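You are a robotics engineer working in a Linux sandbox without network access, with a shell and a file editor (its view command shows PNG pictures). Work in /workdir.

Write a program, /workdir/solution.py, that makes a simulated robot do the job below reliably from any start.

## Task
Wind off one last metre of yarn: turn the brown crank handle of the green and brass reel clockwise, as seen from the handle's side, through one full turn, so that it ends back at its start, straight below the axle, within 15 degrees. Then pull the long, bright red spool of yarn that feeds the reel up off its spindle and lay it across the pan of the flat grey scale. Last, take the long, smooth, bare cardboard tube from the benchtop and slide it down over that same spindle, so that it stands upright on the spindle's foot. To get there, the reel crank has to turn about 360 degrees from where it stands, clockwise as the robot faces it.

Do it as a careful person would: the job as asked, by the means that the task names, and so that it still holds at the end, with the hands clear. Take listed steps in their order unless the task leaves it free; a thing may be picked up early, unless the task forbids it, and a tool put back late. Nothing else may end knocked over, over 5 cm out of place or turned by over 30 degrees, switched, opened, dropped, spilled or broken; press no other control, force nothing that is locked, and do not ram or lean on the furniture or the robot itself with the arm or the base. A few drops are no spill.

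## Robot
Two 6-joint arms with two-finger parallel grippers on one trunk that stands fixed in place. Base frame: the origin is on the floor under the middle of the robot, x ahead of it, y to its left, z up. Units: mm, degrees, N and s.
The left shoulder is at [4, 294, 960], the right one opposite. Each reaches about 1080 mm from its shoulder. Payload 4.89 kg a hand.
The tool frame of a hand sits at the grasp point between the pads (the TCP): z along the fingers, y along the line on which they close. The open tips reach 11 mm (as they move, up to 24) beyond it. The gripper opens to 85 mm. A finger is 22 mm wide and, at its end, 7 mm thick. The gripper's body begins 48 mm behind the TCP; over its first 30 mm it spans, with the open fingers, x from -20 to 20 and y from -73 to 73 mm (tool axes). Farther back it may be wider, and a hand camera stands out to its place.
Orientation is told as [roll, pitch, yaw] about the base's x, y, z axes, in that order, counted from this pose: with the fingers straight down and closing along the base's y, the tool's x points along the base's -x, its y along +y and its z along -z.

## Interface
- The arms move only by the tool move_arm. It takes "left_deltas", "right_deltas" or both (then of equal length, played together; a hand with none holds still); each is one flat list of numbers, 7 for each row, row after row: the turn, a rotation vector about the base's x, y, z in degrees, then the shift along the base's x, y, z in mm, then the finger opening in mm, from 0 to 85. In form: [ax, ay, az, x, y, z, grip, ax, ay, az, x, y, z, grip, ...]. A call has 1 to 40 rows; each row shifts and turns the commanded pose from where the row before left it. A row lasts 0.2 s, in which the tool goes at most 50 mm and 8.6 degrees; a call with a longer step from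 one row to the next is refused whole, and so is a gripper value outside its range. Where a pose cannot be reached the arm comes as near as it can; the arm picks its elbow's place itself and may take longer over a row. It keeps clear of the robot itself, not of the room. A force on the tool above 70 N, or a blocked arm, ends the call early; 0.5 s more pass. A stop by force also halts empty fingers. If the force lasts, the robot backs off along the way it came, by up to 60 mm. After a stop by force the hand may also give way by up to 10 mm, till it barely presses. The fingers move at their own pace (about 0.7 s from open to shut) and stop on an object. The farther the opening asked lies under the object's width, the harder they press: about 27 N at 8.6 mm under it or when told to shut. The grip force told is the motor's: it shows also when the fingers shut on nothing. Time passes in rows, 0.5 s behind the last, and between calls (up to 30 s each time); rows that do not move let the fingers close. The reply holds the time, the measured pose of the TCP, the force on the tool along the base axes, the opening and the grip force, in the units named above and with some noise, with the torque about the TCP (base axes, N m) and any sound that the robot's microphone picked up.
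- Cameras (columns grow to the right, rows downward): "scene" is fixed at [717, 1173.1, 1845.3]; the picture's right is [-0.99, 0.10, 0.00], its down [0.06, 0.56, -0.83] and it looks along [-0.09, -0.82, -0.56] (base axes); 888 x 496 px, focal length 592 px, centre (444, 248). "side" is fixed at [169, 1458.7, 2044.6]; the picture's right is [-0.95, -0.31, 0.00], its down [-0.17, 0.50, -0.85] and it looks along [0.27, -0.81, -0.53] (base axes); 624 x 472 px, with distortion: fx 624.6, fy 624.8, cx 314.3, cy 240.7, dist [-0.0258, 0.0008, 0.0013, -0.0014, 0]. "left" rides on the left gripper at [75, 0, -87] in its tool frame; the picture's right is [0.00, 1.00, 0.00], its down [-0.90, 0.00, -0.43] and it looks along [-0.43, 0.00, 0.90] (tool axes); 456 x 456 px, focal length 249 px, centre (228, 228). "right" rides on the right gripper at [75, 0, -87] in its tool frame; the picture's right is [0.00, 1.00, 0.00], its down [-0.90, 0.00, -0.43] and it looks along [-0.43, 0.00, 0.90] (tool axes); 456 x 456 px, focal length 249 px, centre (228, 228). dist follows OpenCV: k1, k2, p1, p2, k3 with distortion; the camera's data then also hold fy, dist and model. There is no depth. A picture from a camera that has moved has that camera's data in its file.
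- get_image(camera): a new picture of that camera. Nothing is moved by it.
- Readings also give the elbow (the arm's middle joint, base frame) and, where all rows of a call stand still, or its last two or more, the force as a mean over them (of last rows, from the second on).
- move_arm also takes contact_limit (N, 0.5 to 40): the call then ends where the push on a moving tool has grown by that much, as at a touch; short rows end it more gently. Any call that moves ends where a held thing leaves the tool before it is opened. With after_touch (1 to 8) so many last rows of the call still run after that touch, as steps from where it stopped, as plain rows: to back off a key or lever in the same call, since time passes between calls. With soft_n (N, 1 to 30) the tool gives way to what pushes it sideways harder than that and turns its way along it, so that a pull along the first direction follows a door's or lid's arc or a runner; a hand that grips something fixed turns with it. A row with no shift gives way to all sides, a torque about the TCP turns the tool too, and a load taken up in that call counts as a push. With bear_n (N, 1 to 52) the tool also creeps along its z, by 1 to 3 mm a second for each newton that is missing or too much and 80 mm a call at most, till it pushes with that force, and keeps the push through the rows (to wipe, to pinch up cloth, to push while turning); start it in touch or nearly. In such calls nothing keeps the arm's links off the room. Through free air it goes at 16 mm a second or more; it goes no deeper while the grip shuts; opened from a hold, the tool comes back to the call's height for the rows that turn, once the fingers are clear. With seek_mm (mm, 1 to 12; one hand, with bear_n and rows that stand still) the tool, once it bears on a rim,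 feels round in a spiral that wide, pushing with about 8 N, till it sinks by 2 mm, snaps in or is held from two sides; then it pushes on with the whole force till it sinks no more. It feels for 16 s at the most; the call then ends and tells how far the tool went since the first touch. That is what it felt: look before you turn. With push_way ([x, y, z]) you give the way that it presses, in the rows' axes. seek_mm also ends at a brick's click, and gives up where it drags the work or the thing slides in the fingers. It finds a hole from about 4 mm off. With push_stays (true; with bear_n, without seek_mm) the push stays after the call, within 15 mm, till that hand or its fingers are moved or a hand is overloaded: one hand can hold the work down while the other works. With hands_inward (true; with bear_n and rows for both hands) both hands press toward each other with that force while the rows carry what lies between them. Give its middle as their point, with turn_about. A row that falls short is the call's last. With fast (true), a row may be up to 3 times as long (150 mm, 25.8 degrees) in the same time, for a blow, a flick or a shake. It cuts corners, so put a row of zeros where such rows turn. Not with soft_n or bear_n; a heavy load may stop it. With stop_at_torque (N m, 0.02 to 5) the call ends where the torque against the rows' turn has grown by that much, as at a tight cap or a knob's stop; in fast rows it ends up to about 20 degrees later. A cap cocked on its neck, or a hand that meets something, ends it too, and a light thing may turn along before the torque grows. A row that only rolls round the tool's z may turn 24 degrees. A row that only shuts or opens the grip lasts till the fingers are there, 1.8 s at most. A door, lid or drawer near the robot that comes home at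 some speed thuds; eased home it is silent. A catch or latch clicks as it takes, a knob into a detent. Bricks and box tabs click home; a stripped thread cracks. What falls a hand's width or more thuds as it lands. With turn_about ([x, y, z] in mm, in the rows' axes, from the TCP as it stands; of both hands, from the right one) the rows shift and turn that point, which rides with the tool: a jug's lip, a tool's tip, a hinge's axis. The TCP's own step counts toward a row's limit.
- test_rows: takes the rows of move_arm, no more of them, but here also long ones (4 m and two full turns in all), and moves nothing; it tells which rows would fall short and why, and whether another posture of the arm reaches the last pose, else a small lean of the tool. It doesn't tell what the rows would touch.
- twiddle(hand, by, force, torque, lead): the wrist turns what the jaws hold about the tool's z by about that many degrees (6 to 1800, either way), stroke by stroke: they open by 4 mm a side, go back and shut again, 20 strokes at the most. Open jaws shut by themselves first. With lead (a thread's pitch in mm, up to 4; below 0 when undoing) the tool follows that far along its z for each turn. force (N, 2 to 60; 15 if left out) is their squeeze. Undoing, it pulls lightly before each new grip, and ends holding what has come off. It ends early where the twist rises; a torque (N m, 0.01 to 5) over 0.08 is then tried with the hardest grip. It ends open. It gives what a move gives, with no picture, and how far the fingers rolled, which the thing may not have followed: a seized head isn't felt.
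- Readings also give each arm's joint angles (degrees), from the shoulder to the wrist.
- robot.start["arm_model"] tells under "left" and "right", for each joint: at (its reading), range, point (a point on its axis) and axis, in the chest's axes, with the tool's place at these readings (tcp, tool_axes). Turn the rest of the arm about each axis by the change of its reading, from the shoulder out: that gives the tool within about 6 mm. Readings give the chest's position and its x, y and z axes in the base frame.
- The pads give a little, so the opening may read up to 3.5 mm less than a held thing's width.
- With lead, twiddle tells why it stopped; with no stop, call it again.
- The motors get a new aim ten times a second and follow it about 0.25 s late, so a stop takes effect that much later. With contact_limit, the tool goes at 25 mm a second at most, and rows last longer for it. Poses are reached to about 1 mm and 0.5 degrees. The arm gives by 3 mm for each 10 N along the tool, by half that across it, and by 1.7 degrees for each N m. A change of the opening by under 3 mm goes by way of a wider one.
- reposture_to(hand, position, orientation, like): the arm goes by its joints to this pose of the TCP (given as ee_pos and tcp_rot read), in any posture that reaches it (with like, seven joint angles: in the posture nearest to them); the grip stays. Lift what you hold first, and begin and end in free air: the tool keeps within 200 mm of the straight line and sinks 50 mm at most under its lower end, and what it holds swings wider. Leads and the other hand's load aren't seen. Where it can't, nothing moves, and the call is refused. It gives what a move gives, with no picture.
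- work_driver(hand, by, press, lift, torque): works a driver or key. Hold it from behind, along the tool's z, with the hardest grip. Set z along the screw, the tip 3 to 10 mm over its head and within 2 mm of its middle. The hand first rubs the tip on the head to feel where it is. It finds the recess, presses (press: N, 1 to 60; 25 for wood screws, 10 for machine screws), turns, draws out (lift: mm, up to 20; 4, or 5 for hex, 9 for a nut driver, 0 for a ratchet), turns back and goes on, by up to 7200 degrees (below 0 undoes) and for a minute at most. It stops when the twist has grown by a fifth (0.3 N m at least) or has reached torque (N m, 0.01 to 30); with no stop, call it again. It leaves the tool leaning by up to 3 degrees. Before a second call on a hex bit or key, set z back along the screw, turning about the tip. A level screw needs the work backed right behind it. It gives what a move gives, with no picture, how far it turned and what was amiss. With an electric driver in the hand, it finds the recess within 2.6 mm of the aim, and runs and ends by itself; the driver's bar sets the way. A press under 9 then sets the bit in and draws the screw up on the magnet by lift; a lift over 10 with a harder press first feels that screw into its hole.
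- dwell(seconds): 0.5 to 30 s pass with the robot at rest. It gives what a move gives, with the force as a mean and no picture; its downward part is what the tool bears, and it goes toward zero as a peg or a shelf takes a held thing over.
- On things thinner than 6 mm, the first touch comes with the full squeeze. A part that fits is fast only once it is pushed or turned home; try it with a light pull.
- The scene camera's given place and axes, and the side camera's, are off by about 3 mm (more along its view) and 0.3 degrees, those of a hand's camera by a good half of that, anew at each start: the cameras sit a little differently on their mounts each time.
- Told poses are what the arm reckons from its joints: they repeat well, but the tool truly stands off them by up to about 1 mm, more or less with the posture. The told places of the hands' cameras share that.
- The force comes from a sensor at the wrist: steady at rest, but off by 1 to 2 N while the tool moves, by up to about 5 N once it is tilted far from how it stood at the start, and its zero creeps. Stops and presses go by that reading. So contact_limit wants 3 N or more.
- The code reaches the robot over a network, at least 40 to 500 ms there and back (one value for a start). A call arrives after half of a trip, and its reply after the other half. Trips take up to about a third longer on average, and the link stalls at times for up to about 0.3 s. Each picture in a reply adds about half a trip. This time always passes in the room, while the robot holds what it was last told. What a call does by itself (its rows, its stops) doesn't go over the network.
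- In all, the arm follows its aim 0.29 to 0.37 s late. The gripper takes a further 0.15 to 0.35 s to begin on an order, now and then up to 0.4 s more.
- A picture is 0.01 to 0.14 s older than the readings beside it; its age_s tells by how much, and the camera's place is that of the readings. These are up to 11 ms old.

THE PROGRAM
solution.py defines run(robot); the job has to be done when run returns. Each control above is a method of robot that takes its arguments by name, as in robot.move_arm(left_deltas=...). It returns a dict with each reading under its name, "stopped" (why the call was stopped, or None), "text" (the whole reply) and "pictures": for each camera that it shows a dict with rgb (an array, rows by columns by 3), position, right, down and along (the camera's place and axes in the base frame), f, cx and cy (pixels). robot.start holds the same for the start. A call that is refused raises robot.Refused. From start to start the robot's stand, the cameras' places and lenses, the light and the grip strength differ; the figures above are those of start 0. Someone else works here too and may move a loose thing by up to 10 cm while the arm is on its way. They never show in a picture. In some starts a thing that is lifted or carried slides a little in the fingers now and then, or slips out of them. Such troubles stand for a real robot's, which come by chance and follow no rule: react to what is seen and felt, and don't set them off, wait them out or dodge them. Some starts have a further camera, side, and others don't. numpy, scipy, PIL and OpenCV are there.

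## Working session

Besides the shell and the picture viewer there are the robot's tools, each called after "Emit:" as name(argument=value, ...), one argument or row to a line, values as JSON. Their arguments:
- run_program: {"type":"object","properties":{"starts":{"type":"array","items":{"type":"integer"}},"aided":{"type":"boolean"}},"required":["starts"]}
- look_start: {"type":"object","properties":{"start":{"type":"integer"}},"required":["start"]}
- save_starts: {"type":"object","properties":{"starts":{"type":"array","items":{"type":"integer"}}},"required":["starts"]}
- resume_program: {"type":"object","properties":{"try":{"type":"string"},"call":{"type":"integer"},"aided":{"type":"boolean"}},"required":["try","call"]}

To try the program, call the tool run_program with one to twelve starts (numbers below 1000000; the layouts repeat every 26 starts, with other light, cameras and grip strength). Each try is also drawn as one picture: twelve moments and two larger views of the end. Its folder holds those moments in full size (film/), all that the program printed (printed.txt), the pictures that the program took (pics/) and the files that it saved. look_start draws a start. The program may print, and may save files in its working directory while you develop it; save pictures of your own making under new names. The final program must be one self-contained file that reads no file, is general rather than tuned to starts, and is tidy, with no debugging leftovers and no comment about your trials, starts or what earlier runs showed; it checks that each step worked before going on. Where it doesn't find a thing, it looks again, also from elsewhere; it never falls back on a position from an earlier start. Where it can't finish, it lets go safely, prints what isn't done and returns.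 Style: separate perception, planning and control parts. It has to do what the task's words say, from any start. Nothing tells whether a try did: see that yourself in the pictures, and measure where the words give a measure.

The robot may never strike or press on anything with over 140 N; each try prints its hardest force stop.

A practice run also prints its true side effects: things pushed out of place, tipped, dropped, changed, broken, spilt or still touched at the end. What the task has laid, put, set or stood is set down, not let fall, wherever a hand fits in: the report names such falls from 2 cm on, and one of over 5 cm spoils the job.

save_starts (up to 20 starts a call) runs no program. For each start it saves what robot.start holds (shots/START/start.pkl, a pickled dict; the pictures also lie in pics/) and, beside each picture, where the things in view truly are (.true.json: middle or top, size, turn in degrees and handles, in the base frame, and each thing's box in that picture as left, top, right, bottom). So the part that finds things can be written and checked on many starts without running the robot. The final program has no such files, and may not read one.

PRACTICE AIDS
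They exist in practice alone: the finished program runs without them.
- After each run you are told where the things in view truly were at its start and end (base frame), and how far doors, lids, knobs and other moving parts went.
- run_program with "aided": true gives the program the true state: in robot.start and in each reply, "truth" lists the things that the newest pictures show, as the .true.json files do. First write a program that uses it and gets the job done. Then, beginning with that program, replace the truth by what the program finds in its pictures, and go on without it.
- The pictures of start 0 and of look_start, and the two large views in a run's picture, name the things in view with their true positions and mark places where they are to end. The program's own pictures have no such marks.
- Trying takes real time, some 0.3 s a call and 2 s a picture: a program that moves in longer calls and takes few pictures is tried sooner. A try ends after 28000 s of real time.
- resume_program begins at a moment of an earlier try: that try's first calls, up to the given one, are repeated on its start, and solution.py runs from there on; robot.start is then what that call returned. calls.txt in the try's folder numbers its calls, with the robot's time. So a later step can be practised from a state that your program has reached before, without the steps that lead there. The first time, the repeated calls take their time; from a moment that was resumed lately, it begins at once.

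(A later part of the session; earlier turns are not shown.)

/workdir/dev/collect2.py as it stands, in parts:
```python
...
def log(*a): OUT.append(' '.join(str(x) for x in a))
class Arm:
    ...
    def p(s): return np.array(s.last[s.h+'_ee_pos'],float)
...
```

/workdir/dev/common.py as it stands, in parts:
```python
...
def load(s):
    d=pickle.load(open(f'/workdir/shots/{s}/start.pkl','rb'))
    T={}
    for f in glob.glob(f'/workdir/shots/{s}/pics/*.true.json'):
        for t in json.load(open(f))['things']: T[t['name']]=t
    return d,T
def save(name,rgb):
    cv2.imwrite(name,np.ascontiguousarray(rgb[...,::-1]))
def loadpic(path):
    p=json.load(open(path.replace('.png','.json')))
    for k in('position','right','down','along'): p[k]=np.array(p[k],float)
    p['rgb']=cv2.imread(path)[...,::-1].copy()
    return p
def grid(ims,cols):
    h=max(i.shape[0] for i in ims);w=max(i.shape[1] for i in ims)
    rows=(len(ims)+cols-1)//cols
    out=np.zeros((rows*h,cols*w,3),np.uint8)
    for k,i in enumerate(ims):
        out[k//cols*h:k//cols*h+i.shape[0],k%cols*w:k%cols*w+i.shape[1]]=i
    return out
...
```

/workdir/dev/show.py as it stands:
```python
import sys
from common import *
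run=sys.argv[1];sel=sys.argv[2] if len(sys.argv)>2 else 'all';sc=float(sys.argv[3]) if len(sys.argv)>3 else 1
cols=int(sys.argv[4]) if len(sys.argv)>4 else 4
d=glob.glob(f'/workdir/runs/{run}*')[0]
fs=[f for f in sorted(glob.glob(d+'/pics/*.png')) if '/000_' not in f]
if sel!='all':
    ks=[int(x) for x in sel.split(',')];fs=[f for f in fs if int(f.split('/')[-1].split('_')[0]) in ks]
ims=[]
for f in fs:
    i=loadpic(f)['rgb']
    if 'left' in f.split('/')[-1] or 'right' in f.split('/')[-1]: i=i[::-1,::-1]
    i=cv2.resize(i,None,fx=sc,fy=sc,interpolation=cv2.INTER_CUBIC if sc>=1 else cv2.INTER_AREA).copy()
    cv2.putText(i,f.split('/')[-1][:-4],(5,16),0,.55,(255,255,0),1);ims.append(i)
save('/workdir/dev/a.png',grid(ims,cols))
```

```bash
cd /workdir/runs; for s in 9 10 11 12 13 14 15 16 17 18 19 20; do echo -n "$s: "; grep inhand 009_start$s/out.txt | grep -v "^$" | sed -E 's/.*PIC ([a-z_]+).*tilt ([A-Za-z0-9.]+) inhand (\[[^]]*\]).*/\1 \2 \3/' | tr -s ' ' | uniq | tr '\n' ';' | cut -c1-330; echo; done; grep -v PIC 009_start16/out.txt | cut -c1-130 | grep -E "grip|pull|up|set|down|insert|lift|stroke|close"
```

```text
9: cop_held 1 [-10. 0. -2.];scale_held 59 [-10. 1. -2.];scale_hover 89 [-9. 0. -2.];tube_held 90 [-13. -0. 7.];tube_over 1 [-14. 0. 7.];tube_in 0 [-14. 0. 7.];

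10: cop_held 1 [-10. 1. -2.];scale_held 59 [-8. 1. -1.];scale_hover 90 [-7. 1. -1.];tube_held 91 [-12. 1. 8.];tube_over 1 [-16. 1. 7.];tube_in 1 [-15. 1. 7.];

11: cop_held 1 [-9. 0. -3.];scale_held 60 [-10. 1. -3.];scale_hover 89 [-8. 1. -2.];tube_held 91 [-14. -0. 7.];tube_over 1 [-15. -0. 7.];tube_in 1 [-14. -1. 7.];

12: cop_held 1 [-10. -1. -2.];scale_held 60 [-11. -0. -2.];scale_hover 89 [-11. -1. -3.];tube_held 90 [-13. -0. 8.];tube_over 2 [-11. -1. 8.];tube_over 2 [-11. -0. 7.];tube_in 1 [-11. -1. 7.];

13: cop_held 1 [-10. 0. -2.];scale_held 60 [-10. 0. -1.];scale_hover 90 [-10. 0. -1.];tube_held 91 [-13. 1. 6.];tube_over 0 [-13. -0. 7.];tube_in 0 [-13. -0. 7.];

14: cop_held 1 [-7. -0. -0.];scale_held 59 [-6. 0. 0.];scale_hover 89 [-6. 0. -0.];tube_held 90 [-14. -0. 7.];tube_over 1 [-13. 0. 6.];tube_over 1 [-14. 1. 7.];tube_in 0 [-13. 0. 7.];

15: cop_held 0 [-10. -1. -3.];scale_held 60 [-10. -0. -2.];scale_hover 90 [-11. 0. -2.];tube_held 90 [-13. -0. 8.];tube_over 1 [-13. 1. 8.];tube_in 1 [-13. -1. 8.];

16: cop_held 1 [-8. 0. -2.];cop_held 1 [-8. 1. -2.];scale_held 59 [-7. 1. -0.];scale_hover 89 [-7. 1. 0.];scale_hover 89 [-7. 1. 1.];tube_held 90 [-13. 1. 7.];tube_over 0 [-16. 1. 7.];tube_over 0 [-15. 1. 7.];tube_in 0 [-15. 1. 7.];

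17: cop_held 1 [-10. 0. -2.];scale_held 59 [-10. 1. -2.];scale_hover 89 [-10. 0. -1.];scale_hover 89 [-10. 0. -2.];tube_held 90 [-14. 0. 7.];tube_over 0 [-14. 1. 7.];tube_in 0 [-14. 0. 7.];

18: cop_held 0 [-10. -0. -1.];scale_held 59 [-10. 0. -1.];scale_hover 89 [-10. 0. -1.];scale_hover 89 [-11. -1. -2.];tube_held 91 [-12. -0. 8.];tube_over 1 [-11. 0. 9.];tube_in 0 [-12. 0. 8.];

19: cop_held 1 [-11. -0. -1.];scale_held 60 [-10. 0. -1.];scale_hover 90 [-11. 0. -1.];tube_held 90 [-13. 0. 7.];tube_over 0 [-14. 1. 7.];tube_in 0 [-13. -0. 7.];

20: cop_held 1 [-11. 1. -3.];scale_held 59 [-10. -0. -3.];scale_hover 89 [-9. 0. -2.];tube_held 91 [-13. -0. 7.];tube_over 1 [-13. 1. 7.];tube_in 1 [-13. -0. 7.];

close r 15.2 [ 0.3 -0.3 -0.2] F [1.8, -1.2, 1.2] gap 21.8 39.1  []
stroke r 19.0 [ 0.6 -0.6 -0.4] F [0.5, -5.4, 0.0] gap 21.8 38.6  []
close r 26.0 [ 0.3 -0.1 -0.1] F [0.7, -1.5, 1.2] gap 21.8 39.5  []
stroke r 29.8 [0.  0.  0.5] F [-1.5, -2.8, 4.5] gap 21.8 39.4  []
close r 37.8 [-0.1 -0.4 -0.7] F [-2.5, 0.4, 1.9] gap 21.8 39.0  []
stroke r 41.6 [-0.1 -0.2  2.7] F [-5.2, -2.5, 4.5] gap 21.8 38.9  []
close r 49.9 [ 0.5 -1.2  0.1] F [0.1, -5.8, 1.4] gap 21.8 39.6  []
stroke r 53.8 [ 0.1 -0.5 -0.2] F [0.8, -8.1, 2.6] gap 21.8 39.0  []
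cop grip l 70.1 [-0.6 -0.9  0.5] F [-0.5, -3.5, 5.5] gap 40.7 23.8  []
pull l 73.4 [ -0.1  -1.2 -11.1] F [-0.1, -1.5, -13.7] gap 39.6 22.6  []
up l 75.4 [ 0.9  0.2 -0.9] F [3.0, -0.5, 3.1] gap 34.0 18.3  []
set l 84.2 [ 0.3  0.5 11.9] F [-2.0, 0.2, -1.5] gap 33.7 21.7 stopped in row 8 (left hand): the force on the tool changed by as mu
down l 104.7 [-1.1  0.3 -0.4] F [-0.7, -0.3, 0.4] gap 60.3 0.1  []
tube grip l 106.3 [-1.1  0.2 -0.3] F [-1.2, -0.2, 0.4] gap 27.4 39.8  []
lift l 107.7 [-0.9 -0.1 -0.3] F [-0.8, -0.6, -0.5] gap 27.4 39.5  []
insert l 122.4 [-0.9  0.6  8.4] F [3.4, -0.6, 6.1] gap 27.4 40.3 stopped in row 30 (left hand): the force on the tool changed by a
```

```bash
cd /workdir/dev; python3 show.py 009_start16 all 0.7 6
```

```text
(no output)
```

View /workdir/dev/a.png

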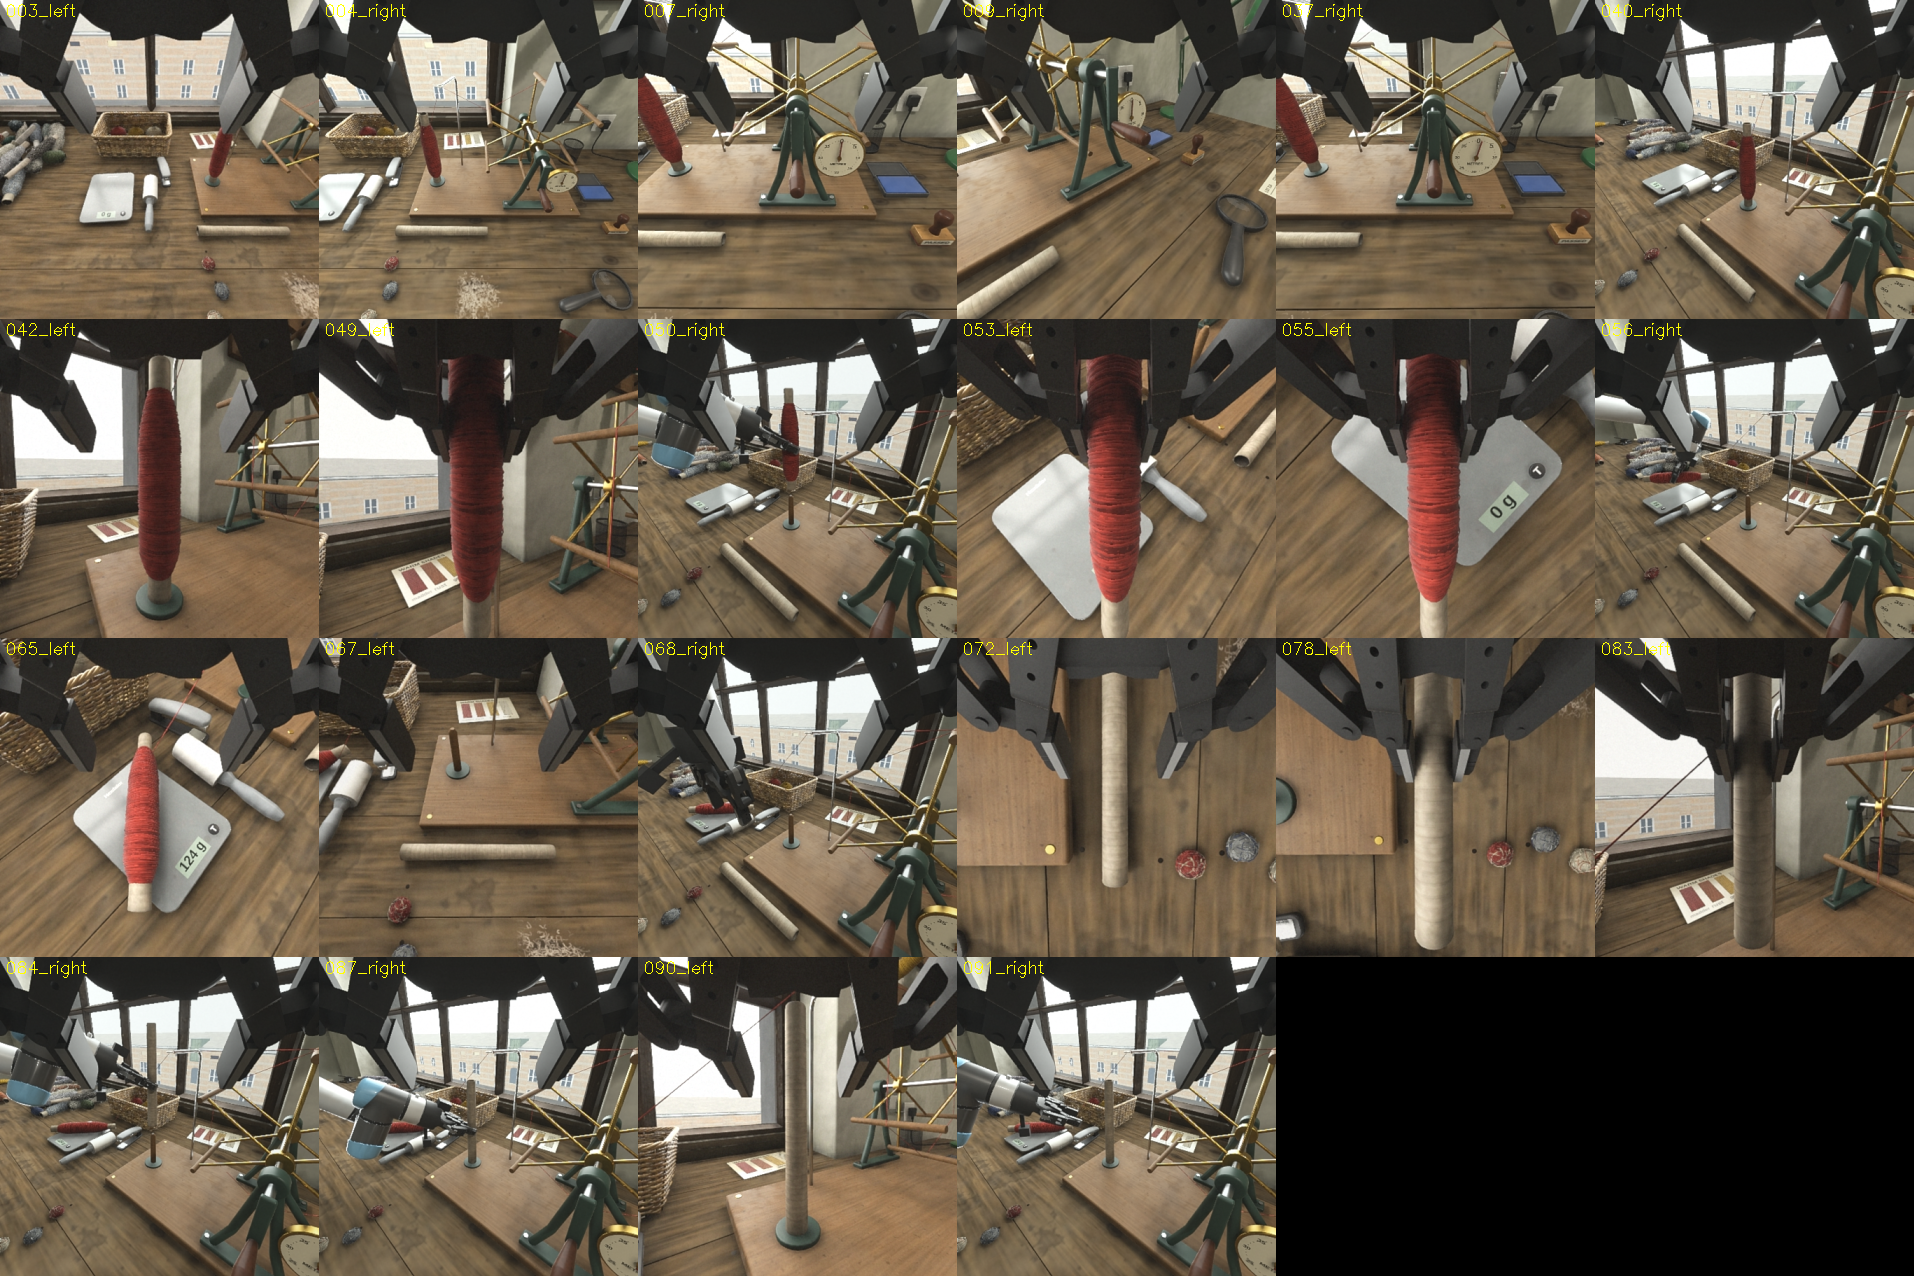

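```bash
cd /workdir/dev; cat > perc.py <<'E'
"""Winds one turn on the wrap reel, lays the red spool on the scale and stands the bare tube on the spindle.

Lengths are in mm, angles in degrees and forces in N. Places are in the robot's base frame.
"""
from collections import namedtuple

import cv2
import numpy as np
from scipy.spatial.transform import Rotation

# ----------------------------------------------------------------------------------------------
# Geometry and the sizes of things
# ----------------------------------------------------------------------------------------------

AHEAD, LEFT, UP = np.eye(3)

Pose = namedtuple("Pose", "point axes")
Rod = namedtuple("Rod", "centre axis")
Fit = namedtuple("Fit", "place score quality seen")

ROD_HALF = 140.0
SPOOL_RADIUS = 25.3
TUBE_RADIUS = 13.75

FOOT_HEIGHT = 28.0
SPINDLE_HEIGHT = 113.0
HANDLE_FROM_FOOT = np.array([-207.0, -330.0, 139.0])
CRANK_RADIUS = 68.0

SCALE_HALF = np.array([110.0, 85.0])
SCALE_HEIGHT = 18.0
PAN_FROM_MIDDLE = np.array([18.0, 0.0, 0.0])
PAN_HALF = np.array([73.0, 70.0])
BUTTON_FROM_MIDDLE = np.array([-86.0, -55.0, 0.0])


def length(vectors):
    return np.linalg.norm(vectors, axis=-1)


def unit(vectors):
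    return vectors / np.maximum(length(vectors), 1e-9)[..., None]


def dot(a, b):
    return (a * b).sum(-1, keepdims=True)


def level(vector):
    """The horizontal part of a vector."""
    return vector * [1.0, 1.0, 0.0]


def turn(axis, degrees):
    return Rotation.from_rotvec(np.asarray(axis) * degrees, degrees=True).as_matrix()


def bearing(vector):
    return np.degrees(np.arctan2(vector[1], vector[0]))


def direction(degrees):
    return turn(UP, degrees) @ AHEAD


def angle_between(a, b):
    return np.degrees(np.arccos(np.clip(unit(a) @ unit(b), -1.0, 1.0)))


def tool_axes(roll, pitch, yaw):
    return Rotation.from_euler("xyz", [roll, pitch, yaw], degrees=True).as_matrix() @ np.diag([-1.0, 1.0, -1.0])


# ----------------------------------------------------------------------------------------------
# Perception
# ----------------------------------------------------------------------------------------------


def ramp(values, zero, one):
    return np.clip((values - zero) / (one - zero), 0.0, 1.0)


def log_colour(rgb):
    """Redness, blueness and lightness of each pixel, as logarithms."""
    logs = np.log(cv2.GaussianBlur(rgb.astype(np.float32), (0, 0), 0.7) + 6.0)
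    return np.dstack([logs[..., 0] - logs[..., 1], logs[..., 2] - logs[..., 1], logs[..., 1]])


def like_yarn(colour):
    return ramp(colour[..., 0], 0.12, 0.35)


def like_card(colour):
    pale = colour[..., 1] - colour[..., 0]
    return ramp(pale, 0.0, 0.1) * ramp(pale, 0.42, 0.3) * ramp(colour[..., 2], -0.2, 0.15)


def like_shaded_card(colour):
    pale = colour[..., 1] - colour[..., 0]
    return ramp(pale, -0.2, -0.05) * ramp(pale, 0.45, 0.3) * ramp(colour[..., 2], -1.6, -1.0)


def like_grey(colour):
    return ramp(colour[..., 1] - colour[..., 0], 0.15, 0.32) * ramp(colour[..., 2], -0.1, 0.25)


def like_green(colour):
    return ramp(colour[..., 0], -0.1, -0.22) * ramp(colour[..., 2], 0.3, 0.0)


def like_brown(colour):
    return ramp(colour[..., 0], -0.15, 0.05) * ramp(colour[..., 2], 0.3, -0.2)


class View:
    """One picture of a hand camera, with colours counted from that of the bench's wood."""

    def __init__(self, picture, hand, gap, wood=None):
        self.origin = np.array(picture["position"], float)
        self.axes = np.array([picture["right"], picture["down"], picture["along"]], float)
        self.focal = float(picture["f"])
        self.middle = np.array([picture["cx"], picture["cy"]], float) - 0.5
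        colour = log_colour(np.asarray(picture["rgb"]))
        self.layers = np.dstack([colour, np.ones(colour.shape[:2], np.float32)])
        for part in gripper_parts(gap):
            self.hide(hand.point + part @ hand.axes.T)
        self.wood = self.commonest_below() if wood is None else wood
        self.layers[..., :3] -= self.wood

    def project(self, points):
        local = (points - self.origin) @ self.axes.T
        pixels = self.middle + self.focal * local[..., :2] / np.maximum(local[..., 2:], 1.0)
        return np.clip(pixels, -1e4, 1e4).astype(np.float32)

    def rays(self, pixels):
        flat = (np.asarray(pixels, float) - self.middle) / self.focal
        return unit(np.concatenate([flat, np.ones_like(flat[..., :1])], -1) @ self.axes)

    def hide(self, corners):
        """Marks what lies behind a convex body as not seen."""
        mask = np.ones(self.layers.shape[:2], np.float32)
        cv2.fillConvexPoly(mask, cv2.convexHull(np.round(self.project(corners)).astype(np.int32)), 0.0)
        self.layers[..., 3] *= mask

    def commonest_below(self):
        rows, columns = np.indices(self.layers.shape[:2])
        downward = self.rays(np.dstack([columns, rows]))[..., 2] < -0.6
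        return np.median(self.layers[downward & (self.layers[..., 3] > 0)][:, :3], axis=0)

    def sample(self, points):
        """The colours at these places, and whether each place is in sight."""
        pixels = self.project(points.reshape(len(points), -1, 3))
        values = cv2.remap(self.layers, pixels, None, cv2.INTER_LINEAR).reshape(points.shape[:-1] + (4,))
        return values[..., :3], values[..., 3] > 0.99


def gripper_parts(gap):
    """Convex bodies in the tool frame that cover the palm and the two fingers."""
    half, tip = gap / 2, 25.0 - 0.0018 * gap ** 2
    parts = [[(x, y, z) for x in (-22, 22) for y in (-45, 45) for z in (-60, -46)]]
    for side in (-1, 1):
        parts.append([(x, side * y, z) for x in (-12, 12) for y in (half - 1, half + 11) for z in (tip - 40, tip + 1)])
        parts.append([(x, side * y, z) for x in (-20, 20)
                      for y, z in ((half - 1, tip - 38), (half + 24, tip - 36), (half + 42, -60), (9, -50))])
    return [np.array(part, float) for part in parts]


class Shape:
    """A body of revolution. Its outline is told in runs of four points with their outward normals."""

    def __init__(self, profile, likeness, runs, free_ends=True):
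        self.stations, self.radii = np.array(profile, float).T
        self.likeness = likeness
        self.free_ends = free_ends
        self.along = np.linspace(self.stations[0], self.stations[-1], 4 * runs + 2)[1:-1]
        self.girth = np.interp(self.along, self.stations, self.radii)
        self.size = self.radii.max()

    def outline(self, eye, centres, axes):
        centres, axes = centres[:, None], axes[:, None]
        offset = eye - centres
        offset = offset - dot(offset, axes) * axes
        near = unit(offset)
        side = np.cross(axes, near)
        sine = np.minimum(self.girth[:, None] / length(offset)[..., None], 0.9)
        spine = centres + self.along[:, None] * axes + self.girth[:, None] * sine * near
        width = self.girth[:, None] * np.sqrt(1 - sine ** 2) * side
        points = [spine + width, spine - width]
        normals = [np.broadcast_to(sign * side, spine.shape) for sign in (1, -1)]
        arc = np.radians(np.linspace(25, 155, 8))[:, None]
        for end, outward in ((0, -axes), (-1, axes)):
            middle = centres + self.stations[end] * axes
            sight = unit(eye - middle)
            facing = dot(sight, outward)
            half = np.where((facing > 0) & self.free_ends, -1.0, 1.0)
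            points.append(middle + self.radii[end] * (np.cos(arc) * side + np.sin(arc) * half * near))
            normals.append(unit(-half * facing * np.cos(arc) * side + np.sin(arc) * unit(outward - facing * sight)))
        return np.concatenate(points, 1), np.concatenate(normals, 1)


class Plate:
    """A level rectangle, with an outline like that of a Shape; its axis is its long side."""

    def __init__(self, half, likeness):
        self.likeness = likeness
        self.size = 20.0
        spread = np.linspace(-0.78, 0.78, 16)[:, None]
        normals = np.array([[1.0, 0.0], [-1.0, 0.0], [0.0, 1.0], [0.0, -1.0]])
        self.points = np.concatenate([(normal + spread * normal[::-1]) * half for normal in normals])
        self.normals = np.repeat(normals, len(spread), 0)

    def outline(self, eye, centres, axes):
        frames = np.stack([axes, np.cross(UP, axes)], 1)
        return centres[:, None] + self.points @ frames, self.normals @ frames


SPOOL = Shape([(-115, 15), (-100, 21), (-90, 23.5), (-75, 25.3), (40, 25.3), (60, 23), (80, 20), (100, 15.5),
               (107, 13.5)], like_yarn, 8, free_ends=False)
TUBE = Shape([(-ROD_HALF, 15), (ROD_HALF, 12.5)], like_card, 8)
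RAISED_TUBE = Shape([(-ROD_HALF, 15), (ROD_HALF, 12.5)], like_shaded_card, 8)
HANDLE = Shape([(-23, 8), (-18, 9.5), (-2, 11), (15, 9.7), (42, 7)], like_brown, 4)
FOOT = Shape([(-6, 30), (0, 30)], like_green, 1)
SCALE = Plate(SCALE_HALF, like_grey)


def match(views, shape, centres, axes, slack=0.0):
    """How well the pictures show the shape at each pose: score, quality of the seen outline, share seen."""
    total, weight = 0.0, 0.0
    for view in views:
        points, normals = shape.outline(view.origin, centres, axes)
        step = np.maximum(1.4 * length(points - view.origin) / view.focal, slack * shape.size)[..., None] * normals
        inner, inner_seen = view.sample(points - step)
        outer, outer_seen = view.sample(points + step)
        body = view.sample(points - step - 0.3 * shape.size * normals)[0]
        runs = (len(centres), -1, 4)
        contrast = length((inner - outer).reshape(runs + (3,)).mean(2) * [3.0, 3.0, 1.0])
        good = contrast / (contrast + 0.25) * (0.2 + 0.8 * shape.likeness(body).reshape(runs).mean(2))
        seen = (inner_seen & outer_seen).reshape(runs).all(2)
        total, weight = total + (good * seen).mean(1), weight + seen.mean(1)
    return total - 0.25 * weight, total / np.maximum(weight, 1e-6), weight


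def refine(views, shape, rod, shifts, leans=()):
    """Fits a shape near a pose by a cross-entropy search along the given shifts and leans of its axis."""
    moves = np.array([np.r_[shift, 0, 0, 0] for shift in shifts] + [np.r_[0, 0, 0, lean] for lean in leans])
    random = np.random.default_rng(0)
    mean, spread = np.zeros(len(moves)), np.eye(len(moves))

    def poses(amounts):
        return rod.centre + amounts @ moves[:, :3], unit(rod.axis + amounts @ moves[:, 3:])

    for slack in (0.6, 0.5, 0.4, 0.3, 0.2, 0.15, 0.1, 0.05, 0.0, 0.0, 0.0):
        amounts = random.multivariate_normal(mean, spread, 200)
        score = match(views, shape, *poses(amounts), slack)[0] - 0.002 * length(amounts) ** 2
        elite = amounts[np.argsort(score)[-20:]]
        mean, spread = elite.mean(0), 0.2 * spread + np.atleast_2d(np.cov(elite.T))
    centres, axes = poses(mean[None])
    return Fit(Rod(centres[0], axes[0]), *(float(value[0]) for value in match(views, shape, centres, axes)))
E
cat > data.py <<'E'
import pickle,glob,numpy as np,cv2,sys,importlib
from common import save,grid
import perc as P
np.set_printoptions(precision=1,suppress=True,linewidth=200)
RUNS=sorted(glob.glob('/workdir/runs/009_start*'),key=lambda s:int(s.split('start')[-1]))
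OLD=sorted(glob.glob('/workdir/runs/006_start*'))
def views(d):
    L=pickle.load(open(d+'/log.pkl','rb'));wood={};V=[]
    for l in L:
        h=l['cam'];r=l['read']
        v=P.View(l['pic'],P.Pose(np.array(r[h+'_ee_pos']),P.tool_axes(*r[h+'_tcp_rot'])),r[h+'_finger_gap'],wood.get(h));wood[h]=v.wood
        v.rgb=l['pic']['rgb'];v.truth=l['truth'];v.tag=l['tag'];v.read=r;v.cam=h
        v.hands={k:P.Pose(np.array(r[k+'_ee_pos']),P.tool_axes(*r[k+'_tcp_rot'])) for k in('left','right')}
        V.append(v)
    return V
def draw(v,items,sc=2,mask=True):
    im=v.rgb.copy()
    if mask: im[v.layers[...,3]==0,2]=120
    im=cv2.resize(im,None,fx=sc,fy=sc,interpolation=cv2.INTER_CUBIC)
    for shape,rod in items:
        pts=shape.outline(v.origin,rod.centre[None],rod.axis[None])[0][0]
        for u,w in (v.project(pts)+.5)*sc-.5: cv2.circle(im,(int(round(u)),int(round(w))),1,(0,255,0),-1)
    return im[::-1,::-1].copy()
E
python3 - <<'E'
from data import *
V=views(RUNS[7]);print([(i,v.tag,v.cam[0]) for i,v in enumerate(V)]);print(V[0].wood,V[1].wood)
save('a.png',grid([draw(V[k],[],1) for k in(0,7,9,14,15,20)],3))
E
```

```text
Traceback (most recent call last):
  File "<stdin>", line 2, in <module>
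  File "/workdir/dev/data.py", line 11, in views
    v=P.View(l['pic'],P.Pose(np.array(r[h+'_ee_pos']),P.tool_axes(*r[h+'_tcp_rot'])),r[h+'_finger_gap'],wood.get(h));wood[h]=v.wood
                                      ~^^^^^^^^^^^^^
KeyError: 'left_ee_pos'
```

View /workdir/dev/a.png

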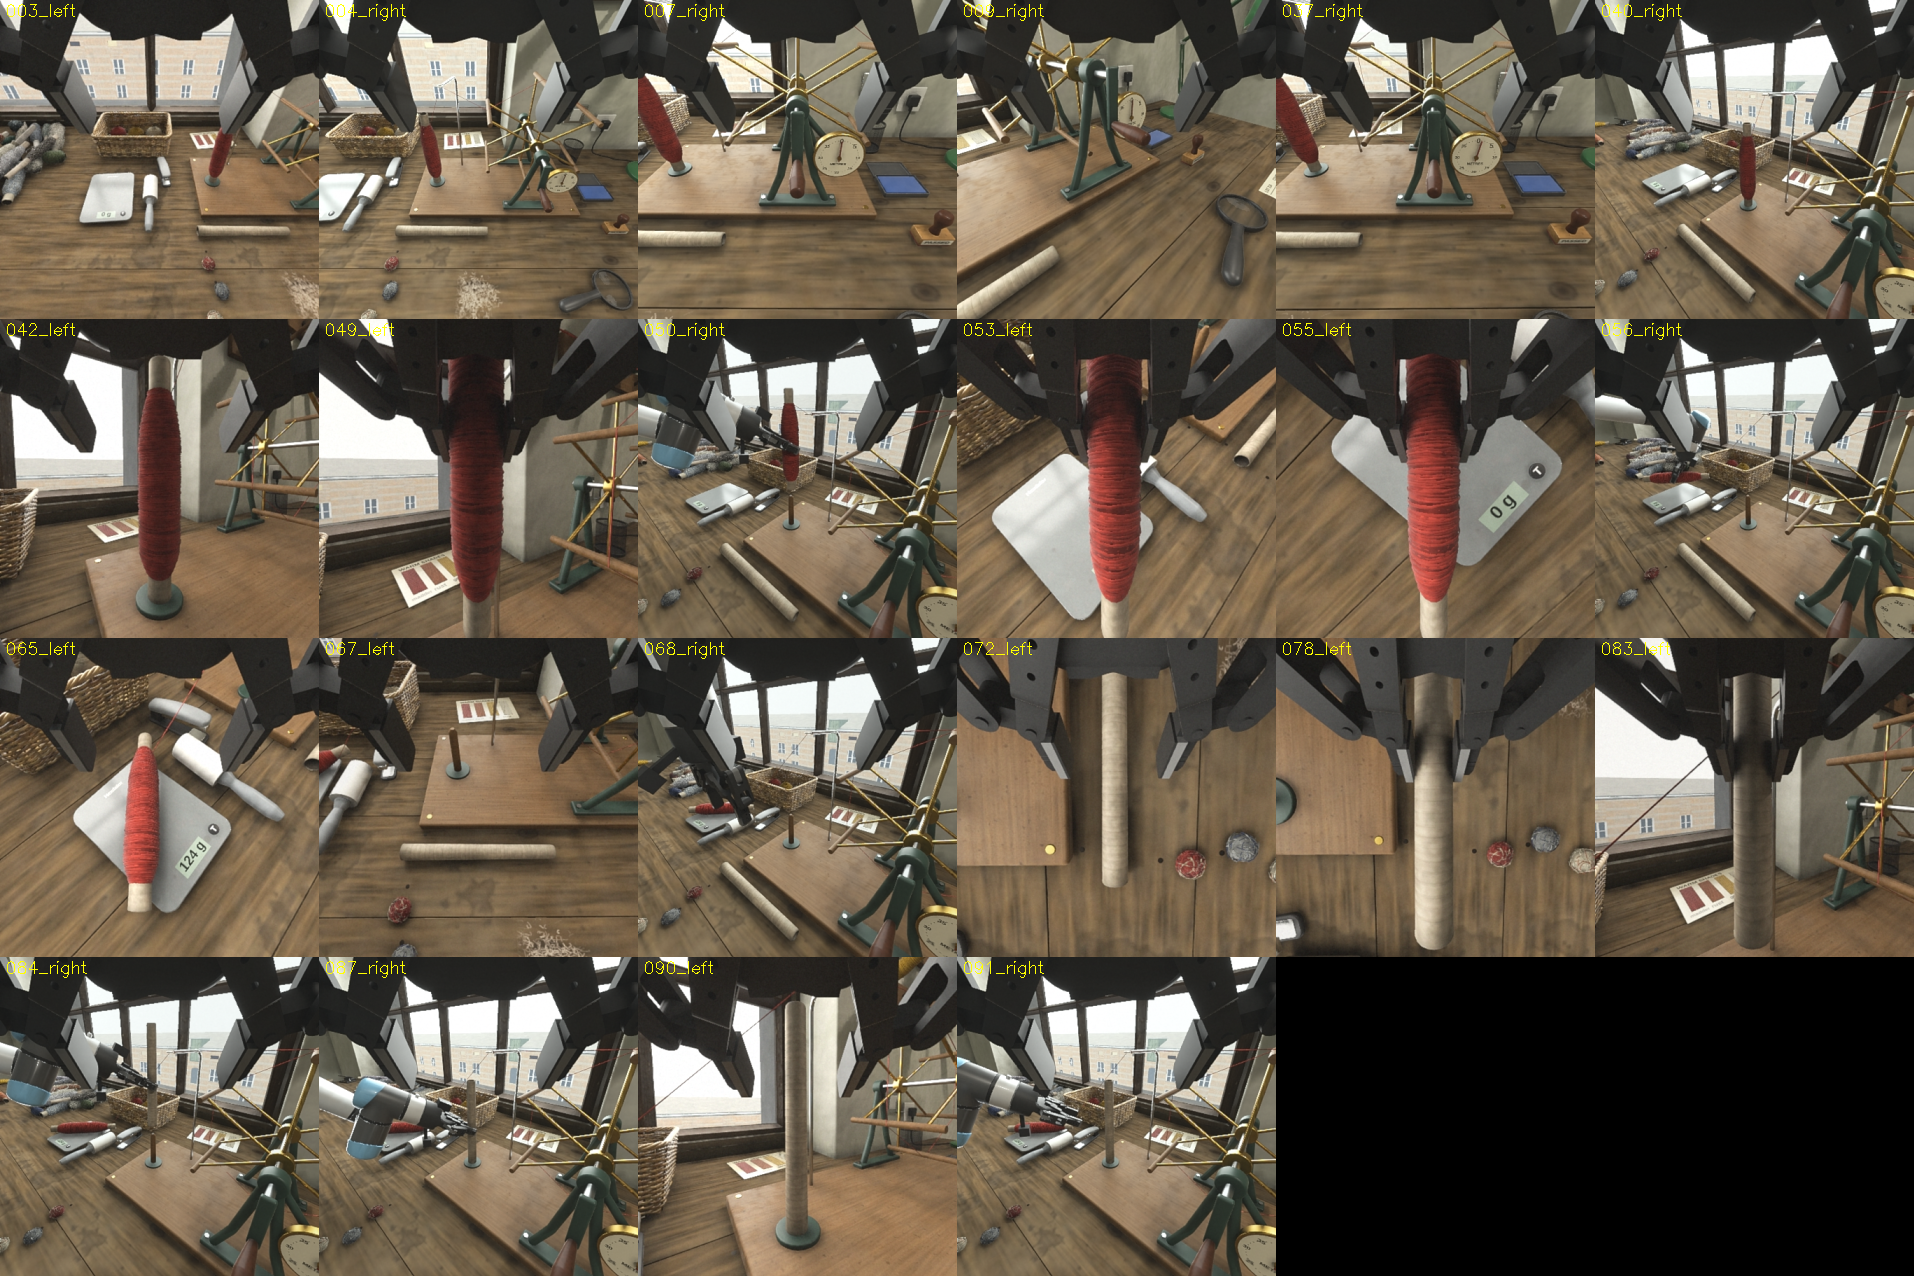

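```bash
cd /workdir/dev; python3 - <<'E'
s=open('data.py').read()
a=s.index('def views');b=s.index('def draw')
s=s[:a]+'''GAP={'cop_held':34,'scale_held':34,'scale_hover':34,'tube_hover':60,'tube_at':60,'tube_held':27,'tube_over':27,'tube_in':27,'tube_on':60}
def views(d):
    L=pickle.load(open(d+'/log.pkl','rb'));wood={};V=[]
    st=pickle.load(open(f"/workdir/shots/{d.split('start')[-1]}/start.pkl",'rb'))
    ax=lambda p:np.array([p['right'],p['down'],p['along']],float).T
    for l in L:
        h=l['cam'];p0=st['pictures'][h];p=l['pic']
        Q=ax(p)@ax(p0).T
        hand=P.Pose(np.array(p['position'])+Q@(np.array(st[h+'_ee_pos'])-p0['position']),Q@P.tool_axes(*st[h+'_tcp_rot']))
        v=P.View(p,hand,GAP.get(l['tag'],85) if h=='left' else 85,wood.get(h));wood[h]=v.wood
        v.rgb=p['rgb'];v.truth=l['truth'];v.tag=l['tag'];v.cam=h;v.hand=hand
        V.append(v)
    return V
'''+s[b:]
open('data.py','w').write(s)
E
python3 - <<'E'
from data import *
V=views(RUNS[7]);print([(i,v.tag,v.cam[0]) for i,v in enumerate(V)]);print(V[0].wood*100,V[1].wood*100)
save('a.png',grid([draw(V[k],[],1) for k in(0,7,9,14,15,20)],3))
E
```

```text
[(0, 'survey', 'l'), (1, 'survey', 'r'), (2, 'handle', 'r'), (3, 'handle', 'r'), (4, 'handle_end', 'r'), (5, 'cop', 'r'), (6, 'cop', 'l'), (7, 'cop_held', 'l'), (8, 'cop_held', 'r'), (9, 'scale_held', 'l'), (10, 'scale_hover', 'l'), (11, 'scale_hover', 'r'), (12, 'laid', 'l'), (13, 'tube', 'l'), (14, 'tube', 'r'), (15, 'tube_hover', 'l'), (16, 'tube_held', 'l'), (17, 'tube_over', 'l'), (18, 'tube_over', 'r'), (19, 'tube_in', 'r'), (20, 'tube_on', 'l'), (21, 'tube_on', 'r')]
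[ 18.  -28.3 473.4] [ 15.3 -26.7 471.4]
```

View /workdir/dev/a.png

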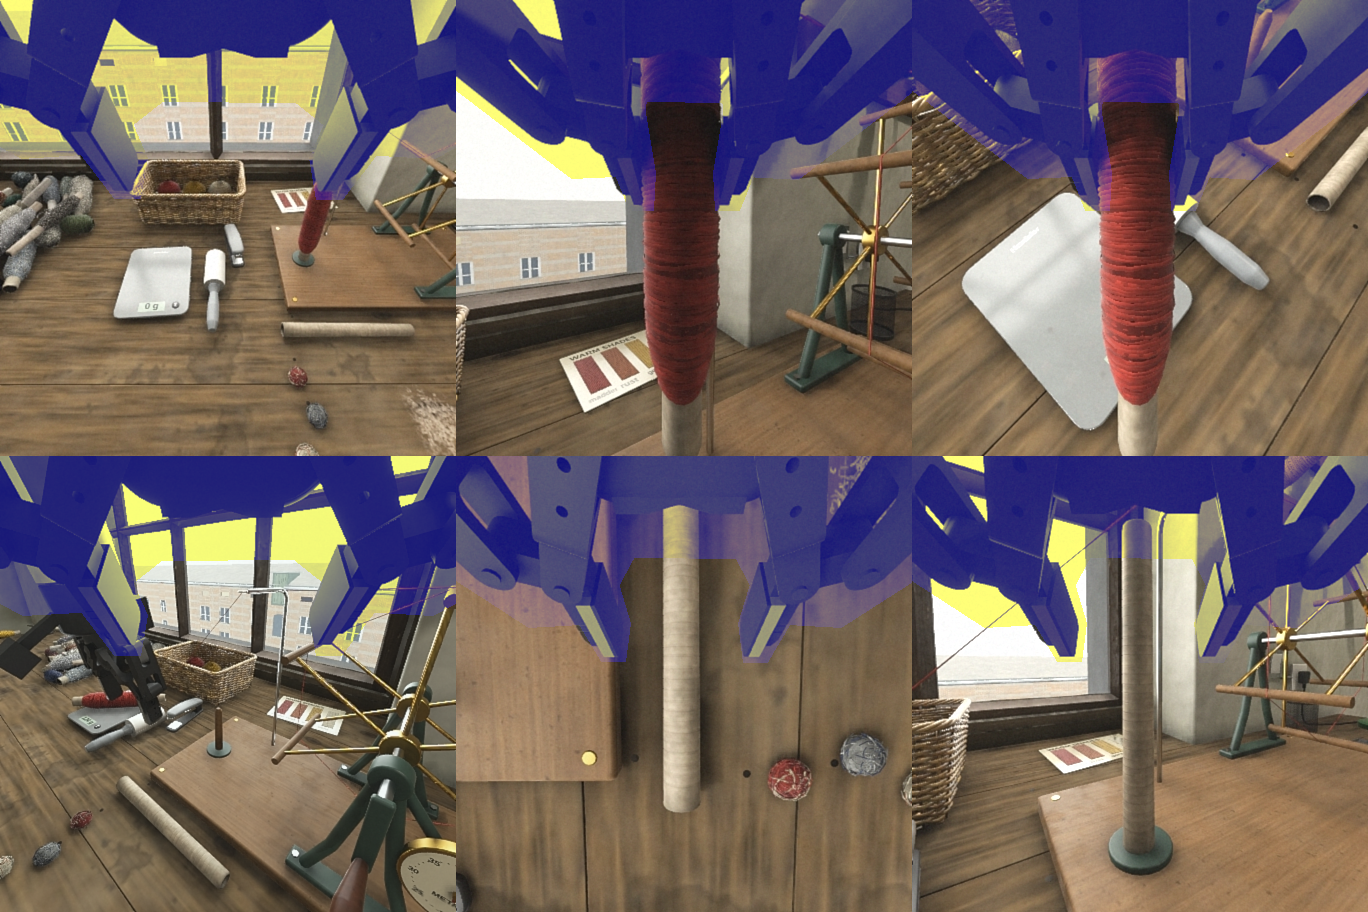

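```bash
cd /workdir/dev; python3 - <<'E'
s=open('perc.py').read()
s=s.replace("for y in (-45, 45) for z in (-60, -46)]]","for y in (-45, 45) for z in (-70, -56)]]")
s=s.replace("((half - 1, tip - 38), (half + 24, tip - 36), (half + 42, -60), (9, -50))","((half - 1, tip - 44), (half + 24, tip - 42), (half + 42, -62), (9, -62))")
open('perc.py','w').write(s)
E
cat > t1.py <<'E'
from data import *
import time
rng=np.random.default_rng(1);res={};ims=[]
I=np.eye(3);COP='threaded madder yarn cop';TUBE='empty paper tube'
def rec(name,f,rod,t):
    e=f.place.centre-rod.centre
    res.setdefault(name,[]).append([*e,P.angle_between(f.place.axis,rod.axis),f.quality*10,f.seen*10,(time.time()-t)*10])
for d in RUNS:
    V=views(d);X,Y,_=V[0].truth[COP]['centre'];foot=np.array([X,Y,878.])
    def case(name,ks,shape,rod,shifts,leans=(),show=False):
        st=P.Rod(rod.centre+sum(rng.uniform(-1,1)*np.array(s) for s in shifts),P.unit(rod.axis+sum(rng.uniform(-1,1)*np.array(s) for s in leans)))
        t=time.time();f=P.refine([V[k] for k in ks],shape,st,shifts,leans);rec(name,f,rod,t)
        if d==RUNS[7] and show: ims.append(draw(V[ks[0]],[(shape,f.place)],1.3,False))
    cop=P.Rod(foot+[0,0,140],P.UP)
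    case('cop survey',[1,0],P.SPOOL,cop,I*15)
    case('cop 6',[6],P.SPOOL,cop,I*8,show=True)
    case('cop 5,6',[6,5],P.SPOOL,cop,I*8)
    h=P.Rod(foot+P.HANDLE_FROM_FOOT,P.AHEAD)
    case('handle 2,3',[3,2],P.HANDLE,h,I*8,show=True)
    case('handle 2',[2],P.HANDLE,h,I[:2]*8,show=True)
    ft=P.Rod(foot,P.UP)
    case('foot 6',[6],P.FOOT,ft,I[:2]*8)
    case('foot 13,18',[13,18],P.FOOT,ft,I*8,show=True)
    case('foot 18',[18],P.FOOT,ft,I[:2]*8)
    tb=P.Rod(np.array([X-200,Y-50,863.75]),-P.LEFT)
    case('tube survey',[0,1],P.TUBE,tb,I[:2]*8,[I[0]*.05])
    case('tube 13',[13],P.TUBE,tb,I[:2]*8,[I[0]*.05])
    case('tube 13 z',[13],P.TUBE,tb,I*8,[I[0]*.05,I[2]*.03])
    case('tube 15',[15],P.TUBE,tb,I[:2]*8,[I[0]*.05],show=True)
    sc=P.Rod(np.array([X-60,Y+390,868.]),P.direction(4))
    for k in(0,9,10,12): case(f'scale {k}',[k],P.SCALE,sc,I[:2]*10,[I[1]*.06],show=k==9)
    for name,ks,shape,key in(('held cop 7',[7],P.SPOOL,COP),('held cop 7,8',[7,8],P.SPOOL,COP),('held cop 10',[10],P.SPOOL,COP),('held cop 10,11',[10,11],P.SPOOL,COP),('held tube 16',[16],P.RAISED_TUBE,TUBE),('held tube 17',[17],P.RAISED_TUBE,TUBE),('held tube 17,18',[17,18],P.RAISED_TUBE,TUBE)):
        R=V[ks[0]].hand.axes;a=R@[-.866,0,-.5];n=np.cross(a,R[:,1])
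        case(name,ks,shape,P.Rod(np.array(V[ks[0]].truth[key]['centre']),a),[a*12,n*6,R[:,1]*1.5],[n*.08,R[:,1]*.015],show=name in('held cop 7','held tube 17'))
    case('tube on',[20,21],P.RAISED_TUBE,P.Rod(np.array(V[20].truth[TUBE]['centre']),P.UP),I*8,I[:2]*.04)
for k,v in res.items():
    v=np.array(v);print(f'{k:16s} mean',v[:,:4].mean(0),'maxdev',abs(v[:,:3]-np.median(v[:,:3],0)).max(0),'ang',v[:,3].max().round(1),'q',v[:,4].min().round(1),v[:,4].max().round(1),'seen',v[:,5].min().round(),'t',v[:,6].mean().round(1))
save('a.png',grid([i[:,100:-100] for i in ims],4))
E
python3 t1.py
```

```text
cop survey       mean [ 1.8  0.3 -2.6  0. ] maxdev [6.9 3.1 4.9] ang 0.0 q 7.9 8.3 seen 16.0 t 0.8
cop 6            mean [ 4.8 -2.8  0.3  0. ] maxdev [3.4 2.8 2.1] ang 0.0 q 7.9 8.1 seen 10.0 t 0.4
cop 5,6          mean [0.5 0.  0.1 0. ] maxdev [3.8 2.  3.4] ang 0.0 q 7.3 8.0 seen 20.0 t 0.9
handle 2,3       mean [-1.8  0.6  0.2  0. ] maxdev [1.5 2.5 3. ] ang 0.0 q 5.7 6.2 seen 20.0 t 0.6
handle 2         mean [-1.3 -1.   0.   0. ] maxdev [ 8.5 11.2  0. ] ang 0.0 q 5.0 5.7 seen 10.0 t 0.3
foot 6           mean [-6.8  0.6  0.   0. ] maxdev [9. 4. 0.] ang 0.0 q 2.6 4.6 seen 10.0 t 0.2
foot 13,18       mean [  5.2   3.7 -19.1   0. ] maxdev [13.1 12.6 12.1] ang 0.0 q 1.6 2.9 seen 20.0 t 0.3
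foot 18          mean [-15.   -4.8   0.    0. ] maxdev [12.8 16.6  0. ] ang 0.0 q 1.6 2.4 seen 10.0 t 0.2
tube survey      mean [2.9 0.2 0.  0.4] maxdev [2.5 3.5 0. ] ang 0.5 q 6.2 6.9 seen 20.0 t 0.8
tube 13          mean [1.7 0.9 0.  0.2] maxdev [3.1 2.1 0. ] ang 0.5 q 5.0 6.4 seen 10.0 t 0.4
tube 13 z        mean [ 3.   1.1 -4.   0.8] maxdev [3.2 2.6 4.3] ang 1.4 q 5.1 6.7 seen 10.0 t 0.4
tube 15          mean [ 0.7 -1.6  0.   0.2] maxdev [1.6 3.9 0. ] ang 0.4 q 5.8 6.7 seen 7.0 t 0.4
scale 0          mean [ 0.2 -0.7  0.   0.2] maxdev [4.2 3.6 0. ] ang 0.3 q 7.5 8.2 seen 10.0 t 0.3
scale 9          mean [ 0.2 -0.7  0.   0.3] maxdev [3.6 3.1 0. ] ang 0.6 q 5.3 5.8 seen 9.0 t 0.3
scale 10         mean [ 1.8 -0.4  0.   0.9] maxdev [2.5 1.4 0. ] ang 2.2 q 5.1 6.4 seen 6.0 t 0.3
scale 12         mean [ 0.7 -0.2  0.   0.2] maxdev [3.5 2.  0. ] ang 0.6 q 6.0 6.9 seen 10.0 t 0.3
held cop 7       mean [ 17.6  -9.9 -22.5   9.8] maxdev [11.4  8.7 17. ] ang 15.9 q 3.4 5.3 seen 4.0 t 0.5
held cop 7,8     mean [1.  1.1 1.4 1.6] maxdev [4.6 3.8 2.5] ang 2.6 q 5.1 6.3 seen 13.0 t 0.9
held cop 10      mean [-10.4  10.6 -15.2  10. ] maxdev [15.  15.7  8.3] ang 15.1 q 3.2 4.7 seen 3.0 t 0.4
held cop 10,11   mean [ 3.4 -1.5 -0.2  2.3] maxdev [3.1 8.8 6.1] ang 3.1 q 5.5 6.3 seen 13.0 t 0.9
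held tube 16     mean [ 0.3  7.  -2.5  2.7] maxdev [ 1.6 24.9  5.2] ang 10.5 q 5.6 6.9 seen 4.0 t 0.4
held tube 17     mean [-0.8 -0.2  3.   1.8] maxdev [5.4 3.5 4. ] ang 3.9 q 6.1 7.0 seen 4.0 t 0.4
held tube 17,18  mean [-0.7 -0.2  0.4  0.6] maxdev [3.  1.8 2.8] ang 1.1 q 5.8 6.6 seen 14.0 t 0.9
tube on          mean [-0.   0.5 -0.1  0.2] maxdev [3.3 1.5 3.4] ang 0.5 q 5.9 6.4 seen 19.0 t 0.8
```

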